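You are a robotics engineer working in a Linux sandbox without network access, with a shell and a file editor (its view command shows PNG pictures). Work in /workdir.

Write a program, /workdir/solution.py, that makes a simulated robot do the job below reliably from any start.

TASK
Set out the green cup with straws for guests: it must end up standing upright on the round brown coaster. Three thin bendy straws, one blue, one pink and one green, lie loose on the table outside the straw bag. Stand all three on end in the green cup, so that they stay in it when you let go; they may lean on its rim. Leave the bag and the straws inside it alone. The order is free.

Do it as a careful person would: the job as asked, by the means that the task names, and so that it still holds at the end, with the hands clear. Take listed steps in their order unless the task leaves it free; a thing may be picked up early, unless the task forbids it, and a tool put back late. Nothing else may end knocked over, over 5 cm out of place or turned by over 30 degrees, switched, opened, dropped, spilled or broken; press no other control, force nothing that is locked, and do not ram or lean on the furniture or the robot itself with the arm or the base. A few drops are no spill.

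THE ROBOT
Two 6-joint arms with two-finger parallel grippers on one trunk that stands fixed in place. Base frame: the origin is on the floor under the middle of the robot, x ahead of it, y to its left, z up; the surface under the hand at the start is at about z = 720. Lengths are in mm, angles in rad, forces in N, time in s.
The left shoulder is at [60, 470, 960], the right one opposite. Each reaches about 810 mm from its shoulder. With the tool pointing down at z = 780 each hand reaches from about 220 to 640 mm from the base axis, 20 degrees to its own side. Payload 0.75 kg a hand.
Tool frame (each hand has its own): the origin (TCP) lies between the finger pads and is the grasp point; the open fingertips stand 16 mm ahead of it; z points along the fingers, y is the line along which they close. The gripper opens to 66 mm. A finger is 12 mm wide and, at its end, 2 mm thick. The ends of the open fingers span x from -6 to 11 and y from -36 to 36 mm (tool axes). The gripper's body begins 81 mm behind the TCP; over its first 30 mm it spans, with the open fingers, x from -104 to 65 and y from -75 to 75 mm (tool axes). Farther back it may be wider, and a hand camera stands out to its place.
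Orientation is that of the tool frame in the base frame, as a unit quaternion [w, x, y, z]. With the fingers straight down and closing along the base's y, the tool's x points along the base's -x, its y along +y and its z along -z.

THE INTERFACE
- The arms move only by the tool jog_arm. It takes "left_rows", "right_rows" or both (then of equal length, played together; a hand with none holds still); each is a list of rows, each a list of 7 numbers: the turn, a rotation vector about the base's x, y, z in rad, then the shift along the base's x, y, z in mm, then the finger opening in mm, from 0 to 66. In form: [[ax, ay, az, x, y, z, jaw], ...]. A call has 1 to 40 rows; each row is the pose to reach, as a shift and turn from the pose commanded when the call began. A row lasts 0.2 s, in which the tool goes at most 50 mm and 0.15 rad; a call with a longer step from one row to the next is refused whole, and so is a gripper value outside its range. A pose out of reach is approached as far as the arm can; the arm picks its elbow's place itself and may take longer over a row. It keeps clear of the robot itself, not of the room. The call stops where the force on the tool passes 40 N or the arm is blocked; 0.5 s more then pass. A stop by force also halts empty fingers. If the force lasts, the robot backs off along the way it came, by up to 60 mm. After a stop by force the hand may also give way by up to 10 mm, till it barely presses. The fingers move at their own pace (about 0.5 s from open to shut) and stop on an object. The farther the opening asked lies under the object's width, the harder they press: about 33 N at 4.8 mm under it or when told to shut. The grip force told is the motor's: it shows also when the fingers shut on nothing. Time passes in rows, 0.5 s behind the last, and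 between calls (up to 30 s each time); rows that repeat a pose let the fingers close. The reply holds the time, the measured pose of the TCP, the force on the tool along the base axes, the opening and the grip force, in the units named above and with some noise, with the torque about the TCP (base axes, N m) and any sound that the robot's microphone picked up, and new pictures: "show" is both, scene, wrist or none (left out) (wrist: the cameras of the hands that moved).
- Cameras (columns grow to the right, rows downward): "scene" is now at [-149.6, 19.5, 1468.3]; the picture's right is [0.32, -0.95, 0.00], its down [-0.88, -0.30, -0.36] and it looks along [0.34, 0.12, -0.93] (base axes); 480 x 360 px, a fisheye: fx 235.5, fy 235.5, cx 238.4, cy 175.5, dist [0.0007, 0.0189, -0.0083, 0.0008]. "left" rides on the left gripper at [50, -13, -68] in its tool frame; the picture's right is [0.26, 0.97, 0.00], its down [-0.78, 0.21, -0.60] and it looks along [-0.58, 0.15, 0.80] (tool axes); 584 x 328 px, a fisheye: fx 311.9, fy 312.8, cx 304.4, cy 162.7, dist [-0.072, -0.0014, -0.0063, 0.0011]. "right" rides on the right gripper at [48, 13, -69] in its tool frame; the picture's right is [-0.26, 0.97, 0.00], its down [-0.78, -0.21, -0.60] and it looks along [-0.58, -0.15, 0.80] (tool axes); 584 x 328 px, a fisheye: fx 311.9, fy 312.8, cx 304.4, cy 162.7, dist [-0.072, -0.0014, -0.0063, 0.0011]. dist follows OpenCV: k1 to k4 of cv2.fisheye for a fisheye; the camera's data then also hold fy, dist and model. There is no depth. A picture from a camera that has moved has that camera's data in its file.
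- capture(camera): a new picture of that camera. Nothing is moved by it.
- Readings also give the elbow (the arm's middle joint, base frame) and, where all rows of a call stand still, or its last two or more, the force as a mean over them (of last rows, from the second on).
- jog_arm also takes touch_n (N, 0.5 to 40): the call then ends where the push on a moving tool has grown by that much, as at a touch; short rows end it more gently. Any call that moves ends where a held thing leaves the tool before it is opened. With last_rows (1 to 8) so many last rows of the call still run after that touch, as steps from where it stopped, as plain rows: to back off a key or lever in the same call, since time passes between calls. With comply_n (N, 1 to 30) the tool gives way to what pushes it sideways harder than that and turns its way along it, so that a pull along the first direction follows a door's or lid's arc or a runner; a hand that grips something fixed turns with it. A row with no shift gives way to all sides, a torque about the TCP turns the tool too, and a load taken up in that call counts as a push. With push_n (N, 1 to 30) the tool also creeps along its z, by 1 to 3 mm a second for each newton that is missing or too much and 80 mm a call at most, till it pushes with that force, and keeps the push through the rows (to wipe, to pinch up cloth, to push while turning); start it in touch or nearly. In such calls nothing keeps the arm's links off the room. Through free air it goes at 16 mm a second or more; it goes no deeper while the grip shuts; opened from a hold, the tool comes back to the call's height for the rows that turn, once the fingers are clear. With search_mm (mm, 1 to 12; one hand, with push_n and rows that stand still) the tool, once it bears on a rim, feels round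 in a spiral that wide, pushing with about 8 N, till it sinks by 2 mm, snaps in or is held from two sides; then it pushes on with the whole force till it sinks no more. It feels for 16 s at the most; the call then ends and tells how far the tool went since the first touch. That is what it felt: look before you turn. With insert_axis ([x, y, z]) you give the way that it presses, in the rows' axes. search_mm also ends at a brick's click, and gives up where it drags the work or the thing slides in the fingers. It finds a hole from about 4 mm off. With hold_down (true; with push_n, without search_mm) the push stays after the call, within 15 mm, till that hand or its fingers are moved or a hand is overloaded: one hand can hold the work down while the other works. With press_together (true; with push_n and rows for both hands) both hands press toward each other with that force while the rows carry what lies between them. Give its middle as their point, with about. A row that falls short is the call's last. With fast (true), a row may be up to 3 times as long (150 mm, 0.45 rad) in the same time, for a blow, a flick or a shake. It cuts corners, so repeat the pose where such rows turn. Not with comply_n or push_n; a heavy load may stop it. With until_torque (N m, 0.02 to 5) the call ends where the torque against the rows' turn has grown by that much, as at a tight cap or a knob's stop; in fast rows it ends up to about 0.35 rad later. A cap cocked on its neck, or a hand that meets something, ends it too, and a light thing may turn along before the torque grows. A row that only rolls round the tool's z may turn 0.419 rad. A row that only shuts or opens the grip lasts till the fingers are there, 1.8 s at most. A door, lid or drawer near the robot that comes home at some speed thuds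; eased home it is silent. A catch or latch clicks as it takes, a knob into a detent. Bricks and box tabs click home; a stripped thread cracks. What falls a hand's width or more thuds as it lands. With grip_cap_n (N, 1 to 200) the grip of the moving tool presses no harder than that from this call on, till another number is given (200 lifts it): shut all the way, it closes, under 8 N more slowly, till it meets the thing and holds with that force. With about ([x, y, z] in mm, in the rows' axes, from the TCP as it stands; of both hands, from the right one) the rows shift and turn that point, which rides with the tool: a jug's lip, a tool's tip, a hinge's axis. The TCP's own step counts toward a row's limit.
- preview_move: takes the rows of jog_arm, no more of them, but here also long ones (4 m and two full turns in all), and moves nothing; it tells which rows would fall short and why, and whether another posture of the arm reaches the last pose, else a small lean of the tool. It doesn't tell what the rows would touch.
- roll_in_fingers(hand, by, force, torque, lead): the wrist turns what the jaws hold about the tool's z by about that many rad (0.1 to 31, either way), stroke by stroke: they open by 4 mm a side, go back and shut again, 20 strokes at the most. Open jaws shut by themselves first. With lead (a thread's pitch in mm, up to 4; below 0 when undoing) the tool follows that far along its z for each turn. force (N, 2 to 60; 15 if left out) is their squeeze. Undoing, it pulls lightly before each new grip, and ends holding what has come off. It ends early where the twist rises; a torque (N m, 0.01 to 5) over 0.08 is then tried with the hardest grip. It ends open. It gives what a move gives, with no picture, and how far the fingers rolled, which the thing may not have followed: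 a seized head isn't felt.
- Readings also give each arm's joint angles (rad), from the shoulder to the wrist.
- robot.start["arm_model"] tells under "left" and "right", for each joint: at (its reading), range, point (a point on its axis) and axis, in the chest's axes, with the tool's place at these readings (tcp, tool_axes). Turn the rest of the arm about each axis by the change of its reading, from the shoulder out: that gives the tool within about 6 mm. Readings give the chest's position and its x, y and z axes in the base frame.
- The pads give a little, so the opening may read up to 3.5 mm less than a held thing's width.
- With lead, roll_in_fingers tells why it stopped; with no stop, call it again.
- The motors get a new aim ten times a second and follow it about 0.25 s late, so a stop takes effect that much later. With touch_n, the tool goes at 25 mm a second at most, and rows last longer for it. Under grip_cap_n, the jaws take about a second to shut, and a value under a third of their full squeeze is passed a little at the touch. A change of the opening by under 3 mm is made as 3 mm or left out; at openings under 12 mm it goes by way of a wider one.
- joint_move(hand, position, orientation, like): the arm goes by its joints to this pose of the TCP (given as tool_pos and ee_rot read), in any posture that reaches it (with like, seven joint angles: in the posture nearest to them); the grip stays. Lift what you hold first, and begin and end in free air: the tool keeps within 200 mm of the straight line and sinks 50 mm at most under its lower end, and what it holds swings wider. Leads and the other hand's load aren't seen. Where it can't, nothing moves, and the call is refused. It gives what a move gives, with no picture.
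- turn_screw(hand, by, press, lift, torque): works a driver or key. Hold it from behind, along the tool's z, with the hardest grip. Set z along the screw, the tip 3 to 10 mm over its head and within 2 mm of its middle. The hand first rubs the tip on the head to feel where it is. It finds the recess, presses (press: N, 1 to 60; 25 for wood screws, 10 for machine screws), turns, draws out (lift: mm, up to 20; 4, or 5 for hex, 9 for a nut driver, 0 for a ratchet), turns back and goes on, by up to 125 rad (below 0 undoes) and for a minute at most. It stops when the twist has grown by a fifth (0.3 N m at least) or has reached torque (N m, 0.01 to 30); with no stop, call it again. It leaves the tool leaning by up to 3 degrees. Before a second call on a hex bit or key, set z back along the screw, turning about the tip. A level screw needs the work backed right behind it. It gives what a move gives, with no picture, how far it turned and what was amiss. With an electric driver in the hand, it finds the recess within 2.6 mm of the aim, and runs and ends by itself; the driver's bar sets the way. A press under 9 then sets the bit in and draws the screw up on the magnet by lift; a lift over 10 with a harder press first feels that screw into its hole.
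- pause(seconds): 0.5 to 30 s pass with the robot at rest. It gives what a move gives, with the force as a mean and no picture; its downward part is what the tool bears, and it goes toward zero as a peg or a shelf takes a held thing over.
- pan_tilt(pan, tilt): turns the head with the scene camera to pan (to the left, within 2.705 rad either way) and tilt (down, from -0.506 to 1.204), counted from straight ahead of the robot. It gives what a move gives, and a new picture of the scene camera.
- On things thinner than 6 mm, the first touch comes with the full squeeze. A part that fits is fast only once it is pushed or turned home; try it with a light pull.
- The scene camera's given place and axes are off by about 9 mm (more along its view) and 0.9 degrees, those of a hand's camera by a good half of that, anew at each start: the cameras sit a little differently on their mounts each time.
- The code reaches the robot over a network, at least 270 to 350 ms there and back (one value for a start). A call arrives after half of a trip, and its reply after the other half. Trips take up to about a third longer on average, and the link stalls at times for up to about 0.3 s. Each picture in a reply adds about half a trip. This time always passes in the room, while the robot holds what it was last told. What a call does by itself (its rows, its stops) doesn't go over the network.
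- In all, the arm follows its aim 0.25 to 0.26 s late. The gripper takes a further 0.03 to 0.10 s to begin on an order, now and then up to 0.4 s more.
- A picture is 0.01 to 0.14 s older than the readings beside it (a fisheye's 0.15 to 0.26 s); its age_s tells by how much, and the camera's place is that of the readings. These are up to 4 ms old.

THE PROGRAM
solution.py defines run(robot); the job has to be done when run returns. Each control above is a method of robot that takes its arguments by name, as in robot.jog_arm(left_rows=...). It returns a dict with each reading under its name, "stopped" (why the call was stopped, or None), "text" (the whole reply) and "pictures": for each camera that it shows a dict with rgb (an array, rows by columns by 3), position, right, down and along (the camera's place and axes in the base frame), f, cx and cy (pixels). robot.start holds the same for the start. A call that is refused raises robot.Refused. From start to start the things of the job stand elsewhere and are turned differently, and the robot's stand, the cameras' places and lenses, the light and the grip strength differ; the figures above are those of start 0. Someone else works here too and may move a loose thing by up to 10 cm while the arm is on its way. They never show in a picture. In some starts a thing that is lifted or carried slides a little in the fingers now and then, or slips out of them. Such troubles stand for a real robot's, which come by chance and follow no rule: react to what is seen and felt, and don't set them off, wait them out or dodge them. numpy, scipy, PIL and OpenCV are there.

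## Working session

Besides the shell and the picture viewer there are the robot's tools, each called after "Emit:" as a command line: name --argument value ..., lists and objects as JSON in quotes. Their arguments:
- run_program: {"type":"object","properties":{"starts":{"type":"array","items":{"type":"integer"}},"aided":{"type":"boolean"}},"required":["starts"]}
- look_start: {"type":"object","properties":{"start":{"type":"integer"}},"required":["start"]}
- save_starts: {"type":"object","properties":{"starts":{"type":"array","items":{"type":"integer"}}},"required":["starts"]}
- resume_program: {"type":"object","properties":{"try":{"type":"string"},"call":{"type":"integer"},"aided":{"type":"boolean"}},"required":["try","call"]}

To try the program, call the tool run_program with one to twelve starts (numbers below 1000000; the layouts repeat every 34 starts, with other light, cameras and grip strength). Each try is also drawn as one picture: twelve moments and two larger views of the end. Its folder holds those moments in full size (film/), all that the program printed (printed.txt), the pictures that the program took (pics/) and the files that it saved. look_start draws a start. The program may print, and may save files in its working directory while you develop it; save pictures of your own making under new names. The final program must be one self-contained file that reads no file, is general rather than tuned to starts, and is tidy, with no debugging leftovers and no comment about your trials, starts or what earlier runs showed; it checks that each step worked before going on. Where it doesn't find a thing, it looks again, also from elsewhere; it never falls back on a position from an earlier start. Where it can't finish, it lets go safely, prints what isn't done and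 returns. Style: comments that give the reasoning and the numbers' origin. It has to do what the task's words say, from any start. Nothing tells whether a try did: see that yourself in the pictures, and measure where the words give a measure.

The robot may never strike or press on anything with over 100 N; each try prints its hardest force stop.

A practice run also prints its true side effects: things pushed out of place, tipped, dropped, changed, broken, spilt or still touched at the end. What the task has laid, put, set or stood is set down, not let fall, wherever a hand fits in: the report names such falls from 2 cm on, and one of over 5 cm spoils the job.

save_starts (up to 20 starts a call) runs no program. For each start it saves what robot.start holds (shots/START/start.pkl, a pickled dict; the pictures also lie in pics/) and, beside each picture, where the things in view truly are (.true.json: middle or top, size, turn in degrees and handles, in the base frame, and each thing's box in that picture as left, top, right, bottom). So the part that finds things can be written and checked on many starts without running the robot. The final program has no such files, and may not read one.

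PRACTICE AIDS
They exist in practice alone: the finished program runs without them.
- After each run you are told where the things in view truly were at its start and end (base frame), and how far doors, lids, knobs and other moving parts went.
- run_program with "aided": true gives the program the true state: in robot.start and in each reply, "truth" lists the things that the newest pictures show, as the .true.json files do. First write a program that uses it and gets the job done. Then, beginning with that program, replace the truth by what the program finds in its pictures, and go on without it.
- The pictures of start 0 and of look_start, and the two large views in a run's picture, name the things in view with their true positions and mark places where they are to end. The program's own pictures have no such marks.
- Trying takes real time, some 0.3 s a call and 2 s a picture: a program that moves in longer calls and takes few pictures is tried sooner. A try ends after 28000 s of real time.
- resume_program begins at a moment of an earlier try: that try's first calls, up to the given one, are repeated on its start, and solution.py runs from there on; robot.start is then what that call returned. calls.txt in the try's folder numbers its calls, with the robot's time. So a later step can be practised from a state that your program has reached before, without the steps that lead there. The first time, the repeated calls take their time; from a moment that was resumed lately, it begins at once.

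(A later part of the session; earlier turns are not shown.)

```bash
cd /workdir/dev && cat p3_hand.py p4_cal.py p5_plan.py
```

```text
# ---------------------------------------------------------------------------------------------
# Moving an arm. A pose is a pair (TCP, tool axes); a path is a list of joint angles.

class Setback(Exception):
    """A step did not work out; the job then looks afresh and tries again."""


def shifted(pose, by):
    return pose[0] + by, pose[1]


def backed_off(pose, distance):
    return shifted(pose, -distance * pose[1][:, 2])


def separation(a, b):
    """Distance and angle between two poses."""
    cosine = (np.trace(a[1].T @ b[1]) - 1) / 2
    return np.linalg.norm(a[0] - b[0]), math.acos(max(-1, min(1, cosine)))


def paced(side, path, step):
    """The path cut into rows of at most step mm, leaving room under the limits of a row."""
    fine = np.vstack([np.linspace(a, b, 2 + int(np.abs(b - a).max() / 0.05))
                      for a, b in zip(path, path[1:])])
    poses = [forward(side, q) for q in fine]
    moves = np.array([separation(a, b) for a, b in zip(poses, poses[1:])]) / (step, step / 320)
    swings = np.abs(np.diff(fine, axis=0)).max(1) / (step / 200)
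    clock = np.cumsum(np.r_[0, np.maximum(moves.max(1), swings) + 1e-9])
    ticks = np.linspace(0, clock[-1], math.ceil(clock[-1]) + 1)[1:]
    return np.stack([np.interp(ticks, clock, angles) for angles in fine.T], 1)


class Hand:
    """One arm: where it truly is, and how to steer it in spite of the friction in its joints."""

    def __init__(self, robot, side):
        self.robot, self.side = robot, side
        self.offsets = np.zeros(6)  # true joint angles less the readings; found by calibrate()
        self.lead = np.zeros(6)     # commanded joint angles less the readings
        self.jaw = OPEN
        self.straw = None           # points along a held straw, in the tool frame
        self.deck_margin = 10.0     # how near the controller lets the hand come to the deck
        self._read(robot.start)
        (tcp, axes), (origin, camera) = self.pose, stated_place(robot.start["pictures"][side])
        # The camera's place and axes in the tool frame; calibrate() improves on the stated ones.
        self.mount = self.stated_mount = (origin - tcp) @ axes, axes.T @ camera

    def _read(self, reply):
        # The third of the seven readings belongs to a joint that these arms do not have.
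        self.readings = np.delete(reply[self.side + "_joint angles"], 2)
        self.width, self.force = reply[self.side + "_width"], reply[self.side + "_grasp_force"]

    @property
    def joints(self):
        return self.readings + self.offsets

    @property
    def pose(self):
        return forward(self.side, self.joints)[:2]

    def reach(self, pose):
        """Joint angles for a pose, or None where they would come close to a limit."""
        q = inverse(self.side, *pose)
        if q is not None and np.all((JOINT_LOW < q - self.offsets) & (q - self.offsets < JOINT_HIGH)):
            return q
        return None

    def line(self, *poses):
        """The path along straight lines through poses, or None if the arm cannot follow it."""
        path = []
        for a, b in zip(poses, poses[1:]):
            distance, angle = separation(a, b)
            swing = turn_vector(b[1] @ a[1].T)
            for part in np.linspace(0, 1, 2 + int(max(distance / 20, angle / 0.1))):
                q = self.reach((a[0] + part * (b[0] - a[0]), turn(part * swing) @ a[1]))
                if q is None or (path and np.abs(q - path[-1]).max() > 0.5):
                    return None
                path.append(q)
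        return path

    def _jog(self, aims, pressing=False, **options):
        """One call through the given joint angles; returns why it was stopped, or None."""
        tcp, axes = forward(self.side, self.readings + self.lead)[:2]
        rows, last, lead = [], self.joints, self.lead
        for q in aims:
            # A joint trails its command by its play, so the command leads in the way it turns.
            lead, last = np.clip(lead + 6 * (q - last), -PLAY, PLAY), q
            aim = forward(self.side, q - self.offsets + lead)
            rows.append([*turn_vector(aim[1] @ axes.T).tolist(), *(aim[0] - tcp).tolist(), self.jaw])
        reply = self.robot.jog_arm(**{self.side + "_rows": rows}, **options)
        self._read(reply)
        # A stop sets the command back to where the tool is.
        self.lead = np.zeros(6) if reply["stopped"] else last + lead - self.joints
        if not pressing:
            self.lead = np.clip(self.lead, -PLAY, PLAY)
        return reply["stopped"]

    def follow(self, path, step=26.0, within=6.0):
        """Go along a path through free air and come to rest near its end."""
        aims = list(paced(self.side, [self.joints, *path], step))
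        calls = [aims[k:k + 38] for k in range(0, len(aims), 38)]
        goal = forward(self.side, aims[-1])
        for call in calls + 3 * [None]:
            distance, angle = separation(self.pose, goal)
            if call is None and distance < within and angle < within / 150:
                return
            call = call or list(paced(self.side, [self.joints, aims[-1]], 3))[:38]
            stopped = self._jog(call + call[-1:])
            if stopped:
                raise Setback(f"the {self.side} arm was stopped ({stopped})")
        if separation(self.pose, goal)[0] > 15:
            raise Setback(f"the {self.side} arm did not arrive")

    def slide(self, *poses, step=15.0, within=3.0):
        """Go along straight lines through poses."""
        path = self.line(self.pose, *poses)
        if path is None:
            raise Setback(f"the {self.side} arm cannot reach that far")
        self.follow(path, step, within)

    def feel(self, pose, step=3.0, pressing=False):
        """Creep toward a pose, without insisting where something is in the way."""
        path = self.line(self.pose, pose)
        if path is None:
            raise Setback(f"the {self.side} arm cannot reach that far")
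        aims = list(paced(self.side, path, step))[:39]
        self._jog(aims + aims[-1:], pressing)

    def touch_down(self, pose):
        """Lower the hand, expecting to bear on something at about pose; returns the height.

        Friction drowns the force reading, so the touch is told by the tool staying behind.
        """
        for depth in (4, 8, 12):
            self.feel(shifted(pose, -depth * UP), pressing=True)
            if self.pose[0][2] > pose[0][2] - depth + 3.5:
                break
        return self.pose[0][2]

    def ease_off(self):
        """Stop pressing, so that the tool does not spring forward when the fingers open."""
        self._jog(2 * [self.joints])

    def _row(self, shift, count=1, **options):
        rows = count * [[0.0, 0.0, 0.0, *map(float, shift), self.jaw]]
        self._read(self.robot.jog_arm(**{self.side + "_rows": rows}, **options))

    def sink_to(self, height):
        """Come down to within 0.7 mm of a height, from a little above and without passing it.

        Once all joints have broken loose, the tool follows its command one to one.
        """
        for _ in range(10):
            gap = self.pose[0][2] - height
            if gap > 0.7:
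                self._row(-0.7 * min(gap, 12) * UP, 2)

    def set_jaw(self, opening, cap=None):
        """Move the fingers with the arm at rest. Under a cap they take a second, or five rows."""
        self.jaw = float(opening)
        self._row(np.zeros(3), 5 if cap else 1, **({"grip_cap_n": cap} if cap else {}))

    def holds_straw(self):
        """Empty fingers read 0.2 N at most, a pinched straw 0.7 N with half that of noise."""
        for _ in range(5):
            if self.force > 0.35:
                return True
            self._read(self.robot.pause(seconds=0.5))
        return False

    def camera_place(self, readings):
        tcp, axes = forward(self.side, readings + self.offsets)[:2]
        return tcp + axes @ self.mount[0], axes @ self.mount[1]

    def look(self):
        self._read(self.robot.pause(seconds=0.5))  # pictures are up to 0.26 s old
        picture = self.robot.capture(camera=self.side)["pictures"][self.side]
        return View(self.side, picture, *self.camera_place(self.readings), self.readings)


# ---------------------------------------------------------------------------------------------
# Calibration. The joints read up to 6 degrees wrong and the cameras sit a few mm off, while a
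# straw is 6 mm thick. Both errors are fixed for a start, so one survey of the table finds them.

def fingertip_corners(hand, views):
    """The corners of the open fingertips: their places in the tool frame and their pixels."""
    # The fingers are the only thing that stays dark in all of a hand's pictures.
    image = np.percentile([v.level for v in views], 80, axis=0).astype(np.float32)
    contrast = np.log(image + 0.12)
    shifts = np.array(list(product(range(-36, 37), repeat=2)), float)[:, None]
    places, pixels = [], []
    for outline, y in ((NEAR_FINGER, -OPEN / 2), (FAR_FINGER, OPEN / 2)):
        points = np.insert(outline, 1, y * OUTWARD[hand.side], axis=1)
        corners = views[0].project_local((points - hand.mount[0]) @ hand.mount[1])
        dots, normals = [], []
        for a, b in zip(corners, corners[1:]):
            normal = unit((b - a)[::-1] * (-1, 1))
            dots += list(np.linspace(a, b, 16)[2:-2])
            normals += 12 * [normal * np.sign(normal @ (a + b - corners[0] - corners[3]))]
        dots, normals = np.array(dots), np.array(normals)
        rise = (sample(contrast, dots + shifts + 2 * normals)
                - sample(contrast, dots + shifts - 2 * normals))
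        dots += shifts[np.clip(rise, -0.3, 0.5).mean(1).argmax()]
        edges = edge_near(image, dots, normals, 5).reshape(3, 12, 2).astype(np.float32)
        lines = [cv2.fitLine(edge, cv2.DIST_L1, 0, 0.01, 0.01).ravel() for edge in edges]
        for a, b, point in zip(lines, lines[1:], points[1:]):
            way = np.linalg.lstsq(np.c_[a[:2], -b[:2]], b[2:] - a[2:], rcond=None)[0][0]
            pixels.append(a[2:] + way * a[:2])
            places.append(point)
    return np.array(places), np.array(pixels)


class Sighting:
    """A thing seen in one view before calibration, when lengths may be a sixth off."""

    def __init__(self, view, name):
        self.view, self.name = view, name
        self.found = view.find_round(name, slack=4) if name in SHAPE else view.find_lying(name, 30)

    def place(self):
        """The thing's x, y and heading by this view alone."""
        if self.name in SHAPE:
            return np.array([*self.found[0][:2], 0.0])
        a, b = self.view.whole_straw(self.found)
        return np.array([*(a + b)[:2] / 2, math.atan2(*(b - a)[1::-1])])

    def misfit(self, origin, axes, place):
        """In pixels, weighted by how sharply each feature is found."""
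        if self.name in SHAPE:
            rays = self.found[1][np.linspace(0, len(self.found[1]) - 1, 16).astype(int)] @ axes.T
            miss, way = cylinder_miss(origin, rays, (*place[:2], TABLE), *SHAPE[self.name])
            return 0.5 * miss / way * self.view.focal[0]
        _, true, streak = self.found
        ends = on_level(origin, streak.ends @ axes.T, TABLE + STRAW_RADIUS)
        scale = self.view.focal[0] / np.linalg.norm(ends - origin, axis=1)
        along, across = rot_z(place[2])[:2, :2].T @ (ends[:, :2] - place[:2]).T
        too_far = along - STRAW_LENGTH / 2 * np.sign(along - along[::-1])
        return np.r_[1.5 * across * scale, 0.7 * (too_far * scale)[true]]


def calibrate(hands, views):
    """Make all views agree on where things are; returns the correction of the head's camera.

    The unknowns are each arm's joint offsets and camera mount, the head camera's place and the
    things' places. The things' known sizes set the scale, the fingertips tie camera to fingers.
    """
    sightings = [Sighting(view, name) for view in views for name in (*SHAPE, *STRAWS)]
    # A thing that the head's first and last view show at different places has been moved.
    names = []
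    for name in {s.name: None for s in sightings if s.found}:
        by_head = [s.place()[:2] for s in sightings if s.name == name and s.found and not s.view.fine]
        if not by_head or (len(by_head) > 1 and math.dist(by_head[0], by_head[-1]) < 10):
            names.append(name)
    sightings = [s for s in sightings if s.found and s.name in names]
    # Each thing starts out at the sighting that agrees best with the others.
    places = [np.array([s.place() for s in sightings if s.name == n]) for n in names]
    places = np.array([p[np.abs(p - np.median(p, axis=0))[:, :2].sum(1).argmin()] for p in places])
    own = [[v for v in views if v.camera == hand.side] for hand in hands]
    corners = [fingertip_corners(hand, seen) for hand, seen in zip(hands, own)]
    heads = [(v, v.origin, v.axes) for v in views if not v.fine]
    # How far off each unknown may be, after the robot's description.
    spread = np.array(2 * (6 * [0.05] + 3 * [4] + 3 * [0.006]) + 3 * [6] + 3 * [0.01]
                      + len(names) * [50, 50, 0.3])

    def adopt(x):
        for hand, seen, part in zip(hands, own, x[:24].reshape(2, 12)):
            place, axes = hand.stated_mount
            hand.offsets, hand.mount = part[:6], (place + part[6:9], axes @ turn(part[9:]))
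            for view in seen:
                view.origin, view.axes = hand.camera_place(view.joints)
        for view, origin, axes in heads:
            view.origin, view.axes = origin + x[24:27], turn(x[27:30]) @ axes
        moved = places + x[30:].reshape(-1, 3)
        return [s.misfit(s.view.origin, s.view.axes, moved[names.index(s.name)]) for s in sightings]

    def misfit(x):
        parts = adopt(x) + [0.7 * x / spread]
        for hand, seen, (points, pixels) in zip(hands, own, corners):
            local = (points - hand.mount[0]) @ hand.mount[1]
            parts.append(0.7 * (seen[0].project_local(local) - pixels).ravel())
            # The offsets turn the tool by degrees but shift it by no more than some mm.
            q = seen[0].joints
            parts.append((forward(hand.side, q + hand.offsets)[0] - forward(hand.side, q)[0]) / 8)
        return np.concatenate(parts)

    x = np.zeros(len(spread))
    for loss, scale in (("soft_l1", 2), ("cauchy", 1), ("soft_l1", 1)):
        x = least_squares(misfit, x, loss=loss, f_scale=scale, x_scale=spread, max_nfev=15).x
        if loss == "cauchy":  # what still does not fit was taken for something that it is not
            sightings = [s for s, miss in zip(sightings, adopt(x)) if np.abs(miss).mean() < 2.5]
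    adopt(x)
    fewest = min(sum(s.view.camera == hand.side for s in sightings) for hand in hands)
    return (x[24:27], turn(x[27:30])), fewest


def find_glasses(views):
    """Middles of the clear tumblers, told by the thin dark ring that their rims draw."""
    grid = np.stack(np.meshgrid(np.arange(200.0, 860, 2), np.arange(-600.0, 600, 2),
                                [TABLE + GLASS_HEIGHT], indexing="ij"), -1)[:, :, 0]
    ring = np.zeros((43, 43), np.float32)  # drawn in sixteenths of the grid's 2 mm cells
    cv2.circle(ring, (21 * 16, 21 * 16), int(GLASS_RADIUS * 8), 1.0, shift=4)
    score = np.zeros(grid.shape[:2])
    for view in (v for v in views if v.fine):
        thin = cv2.morphologyEx(np.log(view.level + 0.05), cv2.MORPH_BLACKHAT, np.ones((7, 7)))
        thin *= (view.strength < 0.25) & (cv2.dilate(view.level, np.ones((5, 5))) > 0.42)
        lines = cv2.dilate(sample(np.minimum(thin / 0.12, 1), view.project(grid)), np.ones((2, 2)))
        score = np.maximum(score, cv2.filter2D(lines, -1, ring / ring.sum()))
    glasses = []
    while score.max() > 0.86:  # other clutter does not close the ring that far
        glasses.append(grid[np.unravel_index(score.argmax(), score.shape)])
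        score[np.linalg.norm(grid - glasses[-1], axis=2) < 2 * GLASS_RADIUS] = 0
    return glasses


# ---------------------------------------------------------------------------------------------
# Keeping clear, and choosing how to grip. Obstacles are balls: rows of x, y, z and a radius.

def balls(points, radius):
    return np.c_[np.reshape(points, (-1, 3)), np.full(np.size(points) // 3, radius)]


def vessel(foot, radius, height):
    """Balls for a cup or glass: small ones round the rim, a large one for body and ornaments."""
    rim = [foot + radius * heading(a) + (height - 5) * UP for a in np.arange(18) * math.pi / 9]
    return np.vstack([balls(rim, 6), balls(foot + 0.44 * height * UP, 0.56 * height)])


# The robot's own deck overhangs the table: its edge is at x = 170, from z = 800 to 833.
DECK = np.vstack([balls(list(product([165], range(-610, 611, 15), [805, 828])), 5),
                  balls(list(product([40, 110], range(-600, 601, 50), [793])), 40)])
# Boxes (low and high corner) round the half of a hand that lies toward the tool's +y. The first
# three are the finger and move with it; then the rail, the two cameras and the wrist.
HAND_BOXES = np.array([[[-3, 0, 4], [10, 4, 16]], [[-8, 0, -20], [18, 12, 4]],
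                       [[-22, 0, -81], [28, 27, -20]], [[-25, 0, -115], [25, 75, -81]],
                       [[25, 0, -98], [70, 32, -60]], [[-104, 0, -160], [-25, 28, -100]],
                       [[-35, 0, -230], [35, 35, -115]]], float)


def hand_boxes(jaw):
    boxes = HAND_BOXES.copy()
    boxes[:3, :, 1] += jaw / 2
    return boxes[:, 0], boxes[:, 1]


def clearance(pose, jaw, obstacles, straw=None):
    """Least distance from a hand and the straw it holds to the obstacles, and of its body to the
    table, which only the fingers are meant to come near."""
    (tcp, axes), (low, high) = pose, hand_boxes(jaw)
    local = (obstacles[:, :3] - tcp) @ axes
    mirrored = np.c_[local[:, 0], np.abs(local[:, 1]), local[:, 2]][:, None]
    outside = np.maximum(np.maximum(low - mirrored, mirrored - high), 0)
    gaps = np.sqrt((outside**2).sum(2).min(1))
    up = axes[2] * (1, -np.sign(axes[2, 1]), 1)
    height = tcp[2] + np.minimum(low[3:] * up, high[3:] * up).sum(1).min()
    if straw is not None:
        gaps = np.minimum(gaps, np.linalg.norm(local[:, None] - straw, axis=2).min(1) - STRAW_RADIUS)
        height = min(height, tcp[2] + (straw @ axes[2]).min())
    return min((gaps - obstacles[:, 3]).min(), height - TABLE)


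def arm_balls(hand):
    """An arm as an obstacle for the other one."""
    tcp, axes, elbow, wrist = forward(hand.side, hand.joints)
    parts = np.array([[0, 25, 0], [0, -25, 0], [0, 50, -90], [0, -50, -90], [45, 0, -80],
                      [-70, 0, -130], [0, 0, -150]])
    return balls([*(tcp + parts @ axes.T), *np.linspace(wrist, elbow, 6)], 50)


def route(hand, goal, obstacles, margin):
    """A path to the joint angles goal that keeps a margin, if need be by way of higher places."""
    def room(q):
        tcp, axes = forward(hand.side, q)[:2]
        return min(clearance((tcp, axes), hand.jaw, obstacles, hand.straw), tcp[2] - TABLE - 16)

    def detours(q):
        """The pose itself, then ever higher: straight up, or swung up about the shoulder."""
        above = [hand.reach(shifted(forward(hand.side, q), h * UP)) for h in (70, 150, 240)]
        swung = [q - (0, a, 0, 0, 0, 0) for a in (0.25, 0.5, 0.8)]
        return [q] + [p for pair in zip(above, swung) for p in pair if p is not None]

    start = hand.joints
    at_start, at_goal = room(start), room(goal)

    def clear(a, b):
        # Close to its ends, a path may be as tight as they are.
        for q in np.linspace(a, b, 3 + int(np.abs(b - a).max() / 0.04)):
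            if room(q) < min(margin, at_start - 3 + margin * np.abs(q - start).max(),
                             at_goal - 3 + margin * np.abs(q - goal).max()):
                return False
        return True

    outs = [q for q in detours(start) if clear(start, q)]
    ins = [q for q in detours(goal) if clear(q, goal)]
    for i, k in sorted(product(range(len(outs)), range(len(ins))), key=sum):
        if clear(outs[i], ins[k]):
            return [outs[i], ins[k], goal]
    return None


def cost(hand, poses, jaw, obstacles):
    """How awkward it is to take these poses: infinite if one is out of reach or collides."""
    path = [hand.reach(pose) for pose in poses]
    if any(q is None for q in path):
        return math.inf
    room = min(clearance(pose, jaw, obstacles) for pose in poses)
    # The controller keeps the hand off the deck, but goes by the readings, not by the true angles.
    read = [forward(hand.side, q - hand.offsets)[:2] for q in path]
    if room < 3 or any(clearance(pose, jaw, DECK) < hand.deck_margin for pose in read):
        return math.inf
    # A nearly straight elbow or wrist follows less exactly; a wrist near its stop cannot correct.
    strain = max(5 * max(0, 1 - q[2]) + 4 * max(0, 0.6 - q[4]) + 2 * max(0, abs(q[5]) - 2.5)
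                 + 2 * max(0, abs(q[3]) - 2) + 4 * max(0, q[1] - 0.95) for q in path)
    return strain + 3 * max(0, 1 - room / 30) ** 2


def bearing(hand, point):
    """The direction from a hand's shoulder to a point."""
    return math.atan2(*(point - shoulder(hand.side))[1::-1])


def rim_pinch(cup, azimuth, flip, pitch):
    """The pose that pinches the cup's wall: the cup is wider than the gripper opens."""
    axes, tangent = tool_axes(azimuth + flip * math.pi / 2, pitch), heading(azimuth + math.pi / 2)
    corners = np.insert(np.vstack([NEAR_FINGER[:3], [-9.0, -17.0]]), 1, 0, axis=1)
    edge = np.linspace(corners[:-1], corners[1:], 20).reshape(-1, 3) @ axes.T
    # A slanting finger lies across the round wall: it goes in less deep, and what goes in is
    # centred on the wall, so that the flat pads hold the cup at three places.
    rim = edge[:, 2].min() + 24 - 11 * abs(pitch)
    across = edge[edge[:, 2] < rim] @ tangent
    inner = math.sqrt((CUP_RADIUS - CUP_WALL) ** 2 - min(np.ptp(across) / 2, 25) ** 2)
    return (cup + (CUP_RADIUS + inner) / 2 * heading(azimuth) + (CUP_HEIGHT - rim) * UP
            - (across.min() + across.max()) / 2 * tangent), axes


def carried(pose, cup, goal, swing):
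    """The pose of the hand that holds the cup, once the cup is at goal and turned by swing."""
    return goal + rot_z(swing) @ (pose[0] - cup), rot_z(swing) @ pose[1]


def straw_pinch(ends, inset, flip, pitch, roll):
    """The pose that pinches a lying straw inset mm from its first end, the fingertips on the table.

    The fingers slant toward the long part by pitch, which spares the wrist that much of the
    quarter turn that stands the straw up. Roll leans the hand sideways, away from an obstacle.
    """
    along = unit(ends[1] - ends[0])
    yaw = math.atan2(flip * along[1], flip * along[0])
    axes = turn(roll * along) @ tool_axes(yaw, flip * pitch)
    corners = np.insert(NEAR_FINGER[1:3], 1, 0, axis=1) @ axes.T
    tcp = ends[0] + inset * along - corners.mean(0)
    tcp[2] = TABLE - corners[:, 2].min()
    return tcp, axes


def in_tool(pose, ends):
    """Points along a straw in the frame of the hand that holds it; the last is the tip."""
    return (np.linspace(*ends, 12) - pose[0]) @ pose[1]


def holding(straw, tip, along, approach):
    """The pose that has the held straw point along to tip, the fingers along approach."""
    def frame(axis, hint):
        square = unit(hint - (hint @ axis) * axis)
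        return np.c_[axis, square, np.cross(axis, square)]

    axes = frame(along, approach) @ frame(unit(straw[-1] - straw[0]), UP).T
    return tip - axes @ straw[-1], axes


def insertion(straw, cup, approach, fall):
    """Poses with the straw's tip over the cup, at its rim and at its floor, then with it let go.

    The fingers point toward approach and the straw's top toward fall. Leaning by 25 degrees with
    the tip 18 mm off the middle, it passes the rim 26 mm off the middle on the other side: clear
    of both walls, and with little left to sink until it rests on the rim. The tip stays just off
    the floor, where it would push the light cup aside.
    """
    lean = math.radians(25)
    along = -math.cos(lean) * UP - math.sin(lean) * heading(fall)
    poses = [holding(straw, cup + way * heading(fall) + height * UP, along, heading(approach))
             for way, height in ((0, CUP_HEIGHT + 40), (0, CUP_HEIGHT), (-18, CUP_FLOOR + 5))]
    return poses + [backed_off(poses[-1], 60)]
```

```bash
cd /workdir/dev && sed -n 1,330p p6_job.py
```

```text
# ---------------------------------------------------------------------------------------------
# The job

# Poses of the left hand (the right one's are mirrored): x, y, z, then yaw, pitch and roll in
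# degrees. The survey turns every joint well both ways, with the fingers far above the cup.
PARK = (300, 430, 1030, 0, 0, 0)
SURVEY = ((330, 200, 1000, -35, 0, 0), (300, 200, 960, -85, -15, 0), (430, 130, 950, -150, -5, 0),
          (520, 280, 960, -115, 10, 20), (360, 100, 920, -110, -20, 20), (420, 120, 960, 160, -60, 0))
CUP_JAW, STRAW_JAW = 42.0, 22.0  # openings that leave a finger 8 mm or more of room
CUP_GRIP, NO_CAP = 20.0, 200.0   # N: far more than the weight needs, yet gentle on plastic
# A straw is flattened by any closing that seeks a force. The gripper moves in whole millimetres,
# and under 10 mm in twos: from exactly CAGE, asked for PINCH, it stops at 6.0 and leaves it at
# that. The straw then bears about 0.7 N, a hundred times its weight.
CAGE, PINCH = 12.0, 6.5
CARRY = 24.0                     # the cup passes over straws and coaster, and cannot fall far
OFF_CENTRE = COASTER_RADIUS - CUP_RADIUS + 2  # beyond this the cup's foot overhangs the coaster
MOVED = 25.0                     # two views of a thing that has stayed put differ by less
ROUNDS = 16                      # four steps do the job; the rest is for handing over and retries


class Job:
    def __init__(self, robot):
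        self.robot = robot
        self.hands = [Hand(robot, side) for side in SIDES]
        self.head_error = np.zeros(3), np.eye(3)
        # Where things were last seen; None, or no entry, for what has to be looked for.
        self.cup = self.coaster = self.figure = None
        self.lying, self.standing, self.glasses = {}, {}, []
        self.calibrated = self.cup_placed = False
        self.tried = Counter()  # ways of gripping already used, so that a retry takes another

    # -- Moving

    def other(self, hand):
        return self.hands[1 - self.hands.index(hand)]

    def obstacles(self, but=None):
        """All that stands or lies about, but for the thing that is to be gripped."""
        parts = [DECK] + [vessel(g * (1, 1, 0) + TABLE * UP, GLASS_RADIUS, GLASS_HEIGHT)
                          for g in self.glasses]
        if self.cup is not None and but != "cup":
            parts.append(vessel(self.cup, CUP_RADIUS, CUP_HEIGHT))
        for colour, ends in {**self.lying, **self.standing}.items():
            if colour != but:
                parts.append(balls(np.linspace(*ends, 30), STRAW_RADIUS + 1))
        return np.vstack(parts)

    def travel(self, hand, pose):
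        """Bring a hand to a pose through free air; tells whether there was a way."""
        obstacles = np.vstack([self.obstacles(), arm_balls(self.other(hand))])
        goal = hand.reach(pose)
        if goal is None or clearance(pose, hand.jaw, obstacles, hand.straw) < 3:
            return False
        if np.abs(goal - hand.joints).max() < 0.04:
            return True
        # The arm lags by a row and a quarter and so cuts corners: a tight path is taken slowly.
        for margin, step in ((35, 26), (18, 13), (6, 6)):
            if path := route(hand, goal, obstacles, margin):
                hand.follow(path, step)
                return True
        return False

    def travel_open(self, hand, pose):
        """Travel, and there open the fingers, which else hide the middle of the picture."""
        arrived = clearance(pose, OPEN, self.obstacles()) > 3 and self.travel(hand, pose)
        if arrived and hand.jaw < OPEN:
            hand.set_jaw(OPEN)
        return arrived

    def visit(self, hand, entry):
        """Travel to PARK or to a pose of the SURVEY."""
        x, y, z, yaw, pitch, roll = entry
        s = OUTWARD[hand.side]
        axes = tool_axes(*np.radians([s * yaw, pitch, s * roll]))
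        return self.travel_open(hand, (np.array([x, s * y, z], float), axes))

    def park(self, *hands):
        # Where one hand is in the other's way, the second pass finds it gone.
        for _ in range(2):
            hands = [hand for hand in hands if not self.visit(hand, PARK)]
        if hands:
            raise Setback(f"the {hands[0].side} hand finds no way back")

    def aim_at(self, hand, point, slopes=(35, 50), swings=(0, 20, -20, 40, -40), avoid=None):
        """Get a point into view between the fingers, from about the side of the hand's shoulder.

        With avoid, the view is at least 40 degrees off that direction. Tells whether it worked.
        """
        obstacles = np.vstack([self.obstacles(), arm_balls(self.other(hand))])
        camera_tilt = math.acos(hand.mount[1][2, 2])
        for swing, slope, distance in product(np.radians(swings), np.radians(slopes), (370, 430, 310, 500)):
            yaw = bearing(hand, point) + swing * OUTWARD[hand.side]
            if avoid is not None and abs(math.sin(yaw - avoid)) < 0.64:
                continue
            axes = tool_axes(yaw, math.pi / 2 - slope - camera_tilt)
            sight = math.cos(slope) * heading(yaw) - math.sin(slope) * UP
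            pose = point - distance * sight - axes @ (hand.mount[0] * (1, 0, 1)), axes
            if clearance(pose, OPEN, obstacles) > 40 and self.travel_open(hand, pose):
                return True
        return False

    # -- Looking

    def head_view(self):
        picture = self.robot.capture(camera="scene")["pictures"]["scene"]
        (origin, axes), (shift, twist) = stated_place(picture), self.head_error
        return View("scene", picture, origin + shift, twist @ axes)

    def note_round(self, view):
        """Take in where a view shows cup and coaster; returns those places by name.

        The head's camera stands still and so places them best, but it is too coarse to tell them
        from other things. A hand's camera finds them, and tells when they have moved.
        """
        found = {}
        if not view.fine and (self.cup is None or self.coaster is None):
            return found
        if coaster := view.find_round("coaster", former=self.coaster):
            found["coaster"] = coaster[0]
            if self.coaster is None or not view.fine or math.dist(coaster[0], self.coaster) > MOVED:
                self.coaster = coaster[0]
        cup = view.find_round("cup", TABLE + COASTER_HEIGHT, self.cup)
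        if not cup or self.coaster is None or math.dist(cup[0], self.coaster) > COASTER_RADIUS:
            cup = view.find_round("cup", TABLE, self.cup)
        if cup:
            found["cup"] = cup[0]
            if self.cup is None or math.dist(cup[0], self.cup) > MOVED:
                self.cup, self.figure, self.cup_placed = cup[0], None, False
            elif not view.fine:
                self.cup = cup[0]
            if view.fine and (figure := view.find_figure(cup[0])) is not None:
                self.figure = figure
        return found

    def note_straws(self, view, colours, cup=None):
        """Take in which of these straws a hand's view shows; cup is where it shows the cup."""
        found = set()
        for colour in colours if view.fine else ():
            former = self.lying.get(colour)
            holder = None if former is not None else self.cup if cup is None else cup
            if cup is not None and (ends := view.find_standing(colour, cup)) is not None:
                self.standing[colour] = ends - cup + self.cup
                self.lying.pop(colour, None)
                found.add(colour)
            elif lying := view.find_lying(colour, former=former, cup=holder):
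                self.lying[colour] = view.whole_straw(lying, former)
                self.standing.pop(colour, None)
                found.add(colour)
        return found

    def survey(self):
        """Views of the whole table: from the head, from each hand in turn, from the head again."""
        self.park(*self.hands)
        views = [self.head_view()]
        for hand in self.hands:
            views += [hand.look() for entry in SURVEY if self.visit(hand, entry)]
            self.park(hand)
        return views + [self.head_view()]

    def prepare(self):
        """Calibrate the arms and the cameras, and find the things."""
        self.robot.pan_tilt(pan=0.0, tilt=0.9)  # the middle of the picture on the middle of the table
        self.head_error = np.zeros(3), np.eye(3)
        views = self.survey()
        self.head_error, fewest = calibrate(self.hands, views)
        if fewest < 8:
            raise Setback("too little was seen to calibrate the arms")
        for view in views:
            self.note_straws(view, STRAWS, self.note_round(view).get("cup"))
        self.glasses = [g for g in find_glasses(views)
                        if self.cup is None or math.dist(g[:2], self.cup[:2]) > 2 * GLASS_RADIUS]
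        self.calibrated = True

    def ever_wider_views(self):
        """Batches of views: of the cup from three pairs of places, then of the whole table."""
        for slopes, swings in (((35, 50), (0, 20, -20, 40, -40)), ((50, 35), (-35, 35)), ((60, 50), (35, 0))):
            if self.cup is not None:
                hands = sorted(self.hands, key=lambda hand: math.dist(hand.pose[0], self.cup))
                hands = [h for h in hands if self.aim_at(h, self.cup + CUP_HEIGHT * UP, slopes, swings)]
                yield [hand.look() for hand in hands] + [self.head_view()]
        yield self.survey()

    def inspect(self):
        """See how far the job has come. A straw can hide another and a hand the coaster's edge,
        so the looking goes on until all is accounted for."""
        sought = [colour for colour in STRAWS if colour not in self.lying]
        unseen, offsets = {*SHAPE, *sought}, []
        for views in self.ever_wider_views():
            for view in views:
                found = self.note_round(view)
                # Seen standing once, a straw stands, whatever its top looks like from elsewhere.
                colours = [c for c in sought if c in unseen or c in self.lying]
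                unseen -= {*found, *self.note_straws(view, colours, found.get("cup"))}
                # Taken within one view, the difference is free of that view's error.
                if view.fine and "cup" in found and "coaster" in found:
                    offsets.append(found["cup"] - found["coaster"])
            if not unseen:
                break
        self.standing = {c: ends for c, ends in self.standing.items() if c not in unseen}
        if "cup" in unseen:
            self.cup = None
        if self.cup is None or self.coaster is None:
            self.cup_placed = False
            return
        off = math.hypot(*np.median(offsets or [self.cup - self.coaster], axis=0)[:2])
        self.robot.note("inspect", *unseen, off, len(offsets), self.cup[:2], len(self.standing), len(self.lying))
        # A cup that was passed once, or put right twice, is not taken up again for a few mm.
        self.cup_placed = off < OFF_CENTRE * (2 if self.cup_placed or self.tried["placing"] > 2 else 1)

    # -- The cup

    def cup_plan(self, hand, cup, goal, obstacles):
        """The best way for a hand to take the cup to goal: (cost, key, grip, swing)."""
        # Unseen, the figure is on the side that faces away from the robot.
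        figure = math.atan2(cup[1], cup[0]) if self.figure is None else self.figure
        grips = []
        for degrees, flip, pitch in product(range(0, 360, 15), (1, -1), range(-50, 51, 10)):
            azimuth, key = math.radians(degrees), ("cup", hand.side, degrees // 45)
            grip = rim_pinch(cup, azimuth, flip, math.radians(pitch))
            price = cost(hand, [grip, shifted(grip, 45 * UP)], CUP_JAW, obstacles)
            crowded = max(0, 0.85 - np.abs(wrap(azimuth - figure - ORNAMENTS)).min())
            grips.append((price + 7 * crowded + (pitch / 35) ** 2 + self.tried[key], key, grip))
        best = (math.inf, None, None, None)
        for price, key, grip in sorted(grips, key=lambda g: g[0]):
            if price >= best[0]:
                break
            extra, swing = self.cup_swing(hand, grip, cup, goal, obstacles)
            if price + extra < best[0]:
                best = (price + extra, key, grip, swing)
        return best

    @staticmethod
    def cup_swing(hand, grip, cup, goal, obstacles):
        """By how much the held cup is best turned on its way to goal: (cost, swing)."""
        options = []
        for swing in np.radians(range(-120, 121, 15)):
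            end = carried(grip, cup, goal, swing)
            price = cost(hand, [end, shifted(end, 45 * UP)], CUP_JAW, obstacles)
            options.append((price + 0.3 * abs(swing), swing, end))
        for price, swing, end in sorted(options, key=lambda o: o[0]):
            if price < math.inf and hand.line(shifted(grip, CARRY * UP), shifted(end, CARRY * UP)):
                return price, swing
        return math.inf, None

    def choose_for_cup(self):
        """(hand, key, grip, swing, goal): to the coaster, or else to where the other hand takes over."""
        obstacles, top = self.obstacles("cup"), self.coaster + COASTER_HEIGHT * UP
        plans = [(*self.cup_plan(hand, self.cup, top, obstacles), hand) for hand in self.hands]
        price, key, grip, swing, hand = min(plans, key=lambda p: p[0])
        if price < 6:
            return hand, key, grip, swing, top
        giver = min(self.hands, key=lambda h: math.dist(shoulder(h.side), self.cup))
        things = np.vstack([obstacles, balls(self.coaster, COASTER_RADIUS)])
        # Both arms reach best near the middle line, about 430 mm ahead.
        spots = [np.array([x, y, TABLE]) for x, y in product(range(300, 601, 20), range(-120, 121, 20))]
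        for spot in sorted(spots, key=lambda s: math.hypot(s[0] - 430, 2 * s[1])):
            room = (np.linalg.norm(things[:, :2] - spot[:2], axis=1) - things[:, 3]).min()
            if room > CUP_RADIUS + 20 and math.dist(spot, self.cup) > 50:
                relay = self.cup_plan(giver, self.cup, spot, obstacles)
                if relay[0] < price - 1:
                    return (giver, *relay[1:], spot)
                break
        if price == math.inf:
            raise Setback("no hand can take the cup to the coaster")
        return hand, key, grip, swing, top

    def straddle_wall(self):
        """Get one finger inside the cup and one outside, after a look from above and a last one
        from just over the rim. Returns (hand, swing, goal)."""
        for _ in range(4):
            hand, key, grip, swing, goal = self.choose_for_cup()
            self.park(self.other(hand))
            hovers = [shifted(backed_off(grip, back), up * UP) for back, up in ((110, 0), (50, 30), (0, 50))]
            if not any(self.travel_open(hand, pose) for pose in hovers):
                self.tried[key] += 3
                continue
            planned, figure = self.cup, self.figure
            cup = self.note_round(hand.look()).get("cup", planned)
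            same_figure = self.figure is None or (figure is not None and abs(wrap(self.figure - figure)) < 0.3)
            if math.dist(cup, planned) < MOVED and same_figure:
                break
        else:
            raise Setback("the hand did not get above the cup")
        self.tried[key] += 0.5
        hand.set_jaw(CUP_JAW)
        hand.slide(shifted(grip, cup - planned + 45 * UP), shifted(grip, cup - planned + 34 * UP), within=5)
        former, cup = cup, self.note_round(hand.look()).get("cup")
        if cup is None or math.dist(cup, former) > 15:
            raise Setback("the cup is not under the hand any more")
        self.cup, grip = cup, shifted(grip, cup - planned)
        hand.slide(shifted(grip, 32 * UP), step=4)
        hand.feel(grip)
        self.robot.note("rim", hand.side[0], (former - planned)[:2], (cup - former)[:2], (hand.pose[0] - grip[0]) @ grip[1])
        if hand.pose[0][2] > grip[0][2] + 8:
            raise Setback("the fingers did not pass the cup's rim")
        return hand, swing, goal

    def carry_cup(self, hand, goal, swing, height):
        """Pinch the wall, carry the cup low over the table to goal, set it down and open."""
        hand.set_jaw(0, CUP_GRIP)
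        if not 1.5 < hand.width < 12:
            raise Setback("the fingers missed the cup's wall")
        cup, grip = self.cup, hand.pose
        end = carried(grip, cup, goal, swing)
        try:
            hand.slide(shifted(grip, height * UP), step=6)
            hand.slide(shifted(end, height * UP), step=10, within=5)
            hand.slide(shifted(end, 12 * UP), step=4, within=2)
            self.cup, self.figure = goal, None if self.figure is None else self.figure + swing
        except (Setback, self.robot.Refused):
            # Whatever went wrong, a cup that is still held is set down where it is.
            end = np.r_[hand.pose[0][:2], grip[0][2] + TABLE - cup[2]], hand.pose[1]
            self.cup, self.figure = np.r_[(end[0] + end[1] @ ((cup - grip[0]) @ grip[1]))[:2], TABLE], None
            raise
        finally:
            if hand.width > 1.5:
                hand.touch_down(shifted(end, -2 * UP))
                hand.ease_off()
            self.robot.note("down", hand.width, hand.pose[0] - end[0])
            hand.set_jaw(CUP_JAW, NO_CAP)

    def move_cup(self):
        """Set the cup on the coaster, or within reach of the hand that can."""
        hand, swing, goal = self.straddle_wall()
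        helper, self.cup_placed = self.other(hand), False
        self.carry_cup(hand, goal, swing, CARRY)
        # A held cup hangs a little askew, so the centring goes by the cup as it stands free. The
        # fingers stay round the wall meanwhile, ready to shift it.
        if goal[2] > TABLE:
```

```bash
cd /workdir/dev && sed -n 331,800p p6_job.py; cat devwrap.py replay.py lib.py
```

```text
            self.tried["placing"] += 1
            for _ in range(2):
                if not self.aim_at(helper, self.cup + 40 * UP):
                    break
                view = helper.look()
                cup, coaster = view.find_round("cup", goal[2], goal), view.find_round("coaster", TABLE, goal)
                shift = (coaster[0] - cup[0]) * (1, 1, 0) if cup and coaster else np.zeros(3)
                self.robot.note("centre", bool(cup), bool(coaster), shift[:2])
                if not 4 < np.linalg.norm(shift) < COASTER_RADIUS:
                    break
                self.cup = goal - shift
                self.carry_cup(hand, goal, 0.0, 12.0)
        hand.slide(shifted(hand.pose, 50 * UP), step=8, within=8)

    # -- The straws

    def insertion_plans(self, hand, straw):
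        """Ways to put a held straw into the cup, best first: (cost, approach, fall)."""
        obstacles, plans = self.obstacles(), []
        taken = [math.atan2(*(top - foot)[1::-1]) for foot, top in self.standing.values()]
        for swing, fall in product(np.radians(range(-75, 76, 15)), np.radians(range(-180, 180, 30))):
            approach = bearing(hand, self.cup) + swing
            over, _, down, clear = insertion(straw, self.cup, approach, fall)
            # Swung toward the middle, the hand would stand in the way of the one that watches; held
            # level, it comes near the glasses. Straws are best left fanned out, away from the arms.
            price = (cost(hand, [over, down, clear], STRAW_JAW, obstacles)
                     + 0.3 * abs(swing) + 1.5 * max(0, swing * OUTWARD[hand.side])
                     + 2 * max(0, 0.3 + down[1][2, 2]) + 1 - math.cos(fall)
                     + sum(max(0, 1 - abs(wrap(fall - a)) / 0.7) for a in taken))
            plans.append((price, approach, fall))
        return sorted(p for p in plans if p[0] < math.inf)

    def choose_for_straw(self, colour):
        """The easiest pinch: (cost, hand, key, which end, way of pinching, whether to hand over)."""
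        obstacles, pinches = self.obstacles(colour), []
        for hand, order, flip, pitch, inset, roll in product(
                self.hands, (1, -1), (1, -1), (0, 15, 30), (25, 50), range(-24, 25, 4)):
            key, way = (colour, hand.side, order, flip), (inset, flip, math.radians(pitch), math.radians(roll))
            grip = straw_pinch(self.lying[colour][::order], *way)
            price = cost(hand, [grip, backed_off(grip, 60)], STRAW_JAW, obstacles)
            price += (roll / 7) ** 2 + (pitch / 35) ** 2 + inset / 40 + self.tried[key]
            pinches.append((price, hand, key, order, way))
        best, onward = (math.inf,), {}
        for price, hand, key, order, way in sorted(pinches, key=lambda p: p[0]):
            if price >= best[0]:
                break
            ends, hold = self.lying[colour][::order], (hand.side, *way[:3])
            grip = straw_pinch(ends, *way)
            if hold not in onward:
                plans = self.insertion_plans(hand, in_tool(grip, ends))
                # Laying the straw down for the other hand counts as a very awkward insertion.
                onward[hold] = min((plans[0][0] if plans else math.inf, False),
                                   (6 + 6 * self.tried[colour, "handed over"], True))
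            if price + onward[hold][0] < best[0] and hand.line(backed_off(grip, 60), shifted(grip, -12 * UP)):
                best = (price + onward[hold][0], hand, key, order, way, onward[hold][1])
        return best

    def find_under(self, hand, colour, expected):
        """The ends of the straw under a hand, in the order of the expected ones."""
        if colour not in self.note_straws(hand.look(), list(self.lying)):
            del self.lying[colour]
            raise Setback(f"the {colour} straw is not seen under the hand")
        return min(self.lying[colour], self.lying[colour][::-1], key=lambda e: math.dist(e[0], expected[0]))

    def grip_straw(self, colour):
        """Take up a lying straw after a look from above and another from close by.

        Returns the hand that holds it and whether that is to hand it over.
        """
        for _ in range(4):
            plan = self.choose_for_straw(colour)
            if plan[0] == math.inf:
                del self.lying[colour]  # it may have been seen wrongly, so it is looked for anew
                raise Setback(f"no hand can take the {colour} straw")
            _, hand, key, order, way, hand_over = plan
            planned = self.lying[colour][::order]
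            self.park(self.other(hand))
            hovers = [backed_off(straw_pinch(planned, *way), back) for back in (90, 120, 60)]
            if not any(self.travel_open(hand, pose) for pose in hovers):
                self.tried[key] += 3
                continue
            self.tried[key] += 0.3
            ends = self.find_under(hand, colour, planned)
            if np.abs(ends - planned).max() > MOVED:
                continue
            hand.set_jaw(STRAW_JAW)
            hand.feel(backed_off(straw_pinch(ends, *way), 35), 8)
            former, ends = ends, self.find_under(hand, colour, ends)
            self.robot.note("pinch", colour, hand.side[0], way[0], np.degrees(way[2:]), "HAND" * hand_over, (ends - former)[0, :2])
            if math.dist(ends[0], former[0]) < 12:
                break
        else:
            raise Setback(f"the hand did not get above the {colour} straw")
        self.tried[key] += 0.7
        grip = straw_pinch(ends, *way)
        self.pinch(hand, grip, abs(math.sin(way[3])))
        hand.straw, lying = in_tool(shifted(grip, 1.3 * UP), ends), self.lying.pop(colour)
        hand.slide(backed_off(grip, 45), step=6, within=8)
        if not hand.holds_straw():
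            self.lying[colour] = lying
            raise Setback(f"the fingers missed the {colour} straw")
        return hand, hand_over

    def pinch(self, hand, grip, slant):
        """Close on a straw with the fingertips below its middle, yet free of the table.

        Rubbing on the table would throw off the opening, which has to be right to 0.2 mm. So the
        table is felt for first, and then the fingers are shut in the air, which zeroes their count.
        Where the hand leans sideways by slant, closing lifts the lower finger, and the hand follows.
        """
        hand.feel(shifted(grip, 14 * UP))
        table = hand.touch_down(grip)
        self.robot.note("touch", table - grip[0][2])
        if table > grip[0][2] + 12:  # the calibration is good to a third of that
            hand.deck_margin += 4 * (clearance(grip, STRAW_JAW, DECK) < 40)
            raise Setback("the fingers do not get down to the table")
        grip = np.r_[grip[0][:2], table], grip[1]
        for gap in (1.2, 1.6, 2.0):
            hand.slide(shifted(grip, 18 * UP), step=3, within=7)
            hand.set_jaw(0)
            hand.set_jaw(CAGE)
            free = hand.width
            hand.set_jaw(STRAW_JAW)
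            hand.feel(shifted(grip, 5 * UP))
            hand.sink_to(table + gap)
            hand.set_jaw(CAGE)
            hand.sink_to(table + gap - slant * (STRAW_JAW - CAGE) / 2)
            if abs(hand.width - free) < 0.15:
                hand.set_jaw(PINCH)
                if slant > 0.1:
                    hand.sink_to(table + 0.5 - slant * (STRAW_JAW - PINCH) / 2)
                self.robot.note("held", hand.pose[0][2] - table, ((hand.pose[0] - grip[0]) @ grip[1])[1], hand.width, hand.force)
                return
            self.robot.note("RUB", hand.width, free)
            hand.set_jaw(STRAW_JAW)
        raise Setback("the fingers do not close freely round the straw")

    def lay_down(self, hand, colour):
        """Lay the held straw where both hands reach, its free end toward the other hand."""
        obstacles, options = self.obstacles(), []
        for x, y, swing in product(range(280, 481, 40), range(-80, 81, 40), np.radians(range(-60, 61, 30))):
            along = heading(swing - OUTWARD[hand.side] * math.pi / 2)
            ends = np.array([x, y, TABLE + STRAW_RADIUS]) + np.outer((-0.5, 0.5), STRAW_LENGTH * along)
            pose = holding(hand.straw, ends[1] + 4 * UP, along, -UP)
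            gaps = np.linalg.norm(obstacles[:, None, :2] - np.linspace(*ends, 20)[:, :2], axis=2)
            room = (gaps.min(1) - obstacles[:, 3]).min()
            price = cost(hand, [pose, backed_off(pose, 60)], STRAW_JAW, obstacles)
            if room > 10 and price < math.inf:
                options.append((price + math.hypot(x - 350, y) / 100 + abs(swing) + 40 / room, pose, ends))
        for _, pose, ends in sorted(options, key=lambda o: o[0])[:8]:
            if self.travel(hand, backed_off(pose, 60)):
                hand.feel(backed_off(pose, 15), 6)
                hand.feel(pose)
                self.lying[colour] = ends
                self.release(hand, backed_off(pose, 60))
                return
        raise Setback(f"there is no room to lay the {colour} straw down")

    @staticmethod
    def release(hand, clear):
        hand.set_jaw(STRAW_JAW)
        hand.straw = None
        hand.slide(clear, step=8, within=10)

    def over_cup(self, hand, colour):
        """Bring the held straw over the cup and have the other hand's camera check on both.

        Returns the poses of the insertion.
        """
        helper = self.other(hand)
        for _ in range(4):
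            for _, approach, fall in self.insertion_plans(hand, hand.straw)[:12]:
                poses = insertion(hand.straw, self.cup, approach, fall)
                if hand.line(*poses) and self.travel(hand, poses[0]):
                    break
            else:
                raise Setback("no way leads over the cup")
            planned, cup, along = self.cup, None, None
            if self.aim_at(helper, self.cup + (CUP_HEIGHT + 30) * UP, avoid=approach):
                view = helper.look()
                cup, along = self.note_round(view).get("cup"), view.find_held(colour, hand.pose)
            if cup is None and "cup" not in self.note_round(self.head_view()):
                raise Setback("the cup is not seen under the straw")
            if along is None and not hand.holds_straw():
                raise Setback(f"the {colour} straw has slipped out")
            pivot = np.zeros(3) if along is None else np.cross(unit(hand.straw[-1] - hand.straw[0]), along)
            self.robot.note("over", math.degrees(fall), along is not None, np.degrees(pivot[1]), cup if cup is None else (cup - planned)[:2])
            if np.linalg.norm(pivot) > 0.06:  # 10 mm at the tip
                hand.straw = PADS + (hand.straw - PADS) @ turn(pivot).T
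            elif math.dist(self.cup, planned) < 10:
                return poses
            self.park(helper)
        raise Setback(f"the {colour} straw does not come to hang over the cup")

    def move_straw(self, colour):
        """Stand a straw in the cup, or lay it within reach of the hand that can."""
        hand, hand_over = self.grip_straw(colour)
        try:
            poses = None if hand_over else self.over_cup(hand, colour)
        except (Setback, self.robot.Refused):
            if hand.holds_straw():
                self.lay_down(hand, colour)
            raise
        if hand_over:
            self.tried[colour, "handed over"] += 1
            self.lay_down(hand, colour)
            return
        over, rim, down, clear = poses
        try:
            # Where the arm turns from rising to sinking, its play may carry it 20 mm too far.
            hand.slide(over, rim, shifted(down, 22 * UP), step=8, within=15)
            hand.sink_to(down[0][2] + 1)
        finally:  # opening is also the gentlest way out for a straw that is caught in the cup
            self.standing[colour] = hand.straw[[-1, 0]] @ down[1].T + down[0]
            self.release(hand, clear)

    # -- The whole

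    def undone(self):
        """What is left to do, in words."""
        return ([] if self.cup_placed else ["the cup is not on the coaster"]) + [
            f"the {colour} straw is not in the cup" for colour in STRAWS if colour not in self.standing]

    def step(self):
        """Do the next thing: the cup first, as it is easier to grip empty, then the easiest straw."""
        if self.cup is None or self.coaster is None:
            raise Setback("the cup or the coaster is not found")
        if not self.cup_placed:
            self.move_cup()
        elif self.lying:
            self.move_straw(min(self.lying, key=lambda colour: self.choose_for_straw(colour)[0]))
        else:
            raise Setback("a straw is not found")

    def let_go(self):
        """Open the fingers and lift the hands clear of whatever they were working on."""
        for hand in self.hands:
            with suppress(Setback, self.robot.Refused):
                if hand.straw is not None and hand.holds_straw():
                    room = clearance(hand.pose, hand.jaw, self.obstacles(), hand.straw)
                    hand.feel(shifted(hand.pose, -max(0, room - 10) * UP), 8)
            hand.straw = None
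            with suppress(Setback, self.robot.Refused):
                hand.set_jaw(max(hand.jaw, STRAW_JAW), NO_CAP)
                if hand.pose[0][2] < TABLE + CUP_HEIGHT + 30:
                    hand.slide(shifted(hand.pose, 55 * UP), step=8, within=10)


def run(robot):
    job, setbacks = Job(robot), Counter()
    for rounds_left in reversed(range(ROUNDS)):
        try:
            if job.calibrated:
                job.inspect()
            else:
                job.prepare()
            if not job.undone() or not rounds_left or max(setbacks.values(), default=0) >= 5:
                break
            job.step()
        except (Setback, robot.Refused) as setback:
            print(f"Setback: {setback}")
            setbacks[str(setback)] += 1
            job.let_go()
    with suppress(Setback, robot.Refused):
        job.park(*job.hands)
    print("Not done: " + "; ".join(job.undone()) if job.undone() else "Done.")


# ---- development logging (not part of the final file)
import pickle as _pickle
class _Rec:
    def __init__(s,robot): s._r=robot; s.start=robot.start; s.Refused=robot.Refused; s.log=[('start',{},robot.start)]; s.truth=robot.start.get('truth')
    def __getattr__(s,n):
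        f=getattr(s._r,n)
        def g(**k):
            r=f(**k); s.log.append((n,k,r))
            if r.get('truth'): s.truth=r['truth']
            return r
        return g
    def note(s,*a):
        s.log.append(('note',a,{}))
_run=run
def run(robot):
    rec=_Rec(robot)
    try: _run(rec)
    finally: _pickle.dump(rec.log,open('log.pkl','wb'))
exec(open('/workdir/dev/lib.py').read()); exec(open('/workdir/dev/core.py').read())
class R:
    def note(s,*a): pass
def replay(run,nsurvey=None):
    """job calibrated on a run's survey; views of all later pictures by log index"""
    L=load(run); r=R(); r.start=L[0][2]; j=Job(r); H={h.side:h for h in j.hands}
    def view(i):
        cam=L[i][1]['camera']; p=L[i][2]['pictures'][cam]
        if cam=='scene':
            (o,a),(s,t)=stated_place(p),j.head_error; return View('scene',p,o+s,t@a)
        k=i
        while cam+'_joint angles' not in L[k][2] or L[k][0]=='capture': k-=1
        q=rd(L[k][2],cam); return View(cam,p,*H[cam].camera_place(q),q)
    idx=[i for i,x in enumerate(L) if x[0]=='capture']
    sc=[i for i in idx if L[i][1]['camera']=='scene']
    views=[view(i) for i in idx if i<=sc[1]]
    j.head_error,few=calibrate(j.hands,views)
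    return L,j,view,idx,views
if __name__=='__main__':
  for run in sys.argv[1:]:
    L,j,view,idx,views=replay(run); T=truth(int(run.split('start')[1])); print(run)
    for v in views:
        c=v.find_round('cup'); k=v.find_round('coaster')
        f=lambda a,t:'   -   ' if a is None else '%4.0f%4.0f'%tuple(a[0][:2]-t[:2])
        print(v.camera[0],f(c,T['cup']),f(k,T['coaster']),end=' |')
    print()
import pickle,json,sys,glob,time
from view import grid
exec(open('/workdir/dev/p1_head.py').read()); exec(open('/workdir/dev/p2_view.py').read())
np.set_printoptions(linewidth=200,suppress=True,precision=2)
def load(run): return pickle.load(open(f'/workdir/runs/{run}/log.pkl','rb'))
def truth(start):
    th={}
    for c in ['scene','left','right']:
        for t in json.load(open(f'/workdir/shots/{start%34}/pics/000_{c}.true.json'))['things']:
            th[(t['name'],tuple(t.get('centre',t.get('top'))))]=t
    T={'straws':[]}
    for (n,c),t in th.items():
        if n=='coaster': T['coaster']=np.array(c)
        if n=='green straw cup':
            a=np.radians(t['yaw']); T['cup']=np.array(c[:2])+rot_z(a)[:2,:2]@[1.0,-7.9]; T['cupyaw']=t['yaw']
        if n=='short bendy straw':
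            a=np.radians(t['yaw']); T['straws'].append((np.array(c),heading(a)))
    return T
def given(c):
    u,_,vt=np.linalg.svd(np.stack([c['right'],c['down'],c['along']],1)); return np.array(c['position'],float),u@vt
def qR(q): return Rotation.from_quat([q[1],q[2],q[3],q[0]]).as_matrix()
def rd(r,side): return np.delete(np.array(r[side+'_joint angles'],float),2)
def calls(run,a,b):
    L=load(run)
    for i,(n,k,r) in list(enumerate(L))[a:b]:
        if n=='note': print(i,'note',k[0]); continue
        if n!='jog_arm': print(i,n,k); continue
        s='left' if 'left_rows' in k else 'right'; rows=k[s+'_rows']
        print(i,s[0],len(rows),np.round(rows[-1][3:],1),{x:k[x] for x in k if 'rows' not in x},'->',r['t'],r[s+'_tool_pos'],'F',r[s+'_contact_force'],'w',r[s+'_width'],r[s+'_grasp_force'],r['stopped'] or '',*[l for l in r['text'].split('\n') if 'sound' in l or 'heard' in l])
def shots(run,idx,name='../m0.png',cols=3,scale=.8):
    L=load(run); ims=[];lab=[]
    for i in idx:
        for cam,c in L[i][2].get('pictures',{}).items(): ims.append(c['rgb']); lab.append(f'{i} {cam}')
    grid(ims,name,cols,lab,scale)
```

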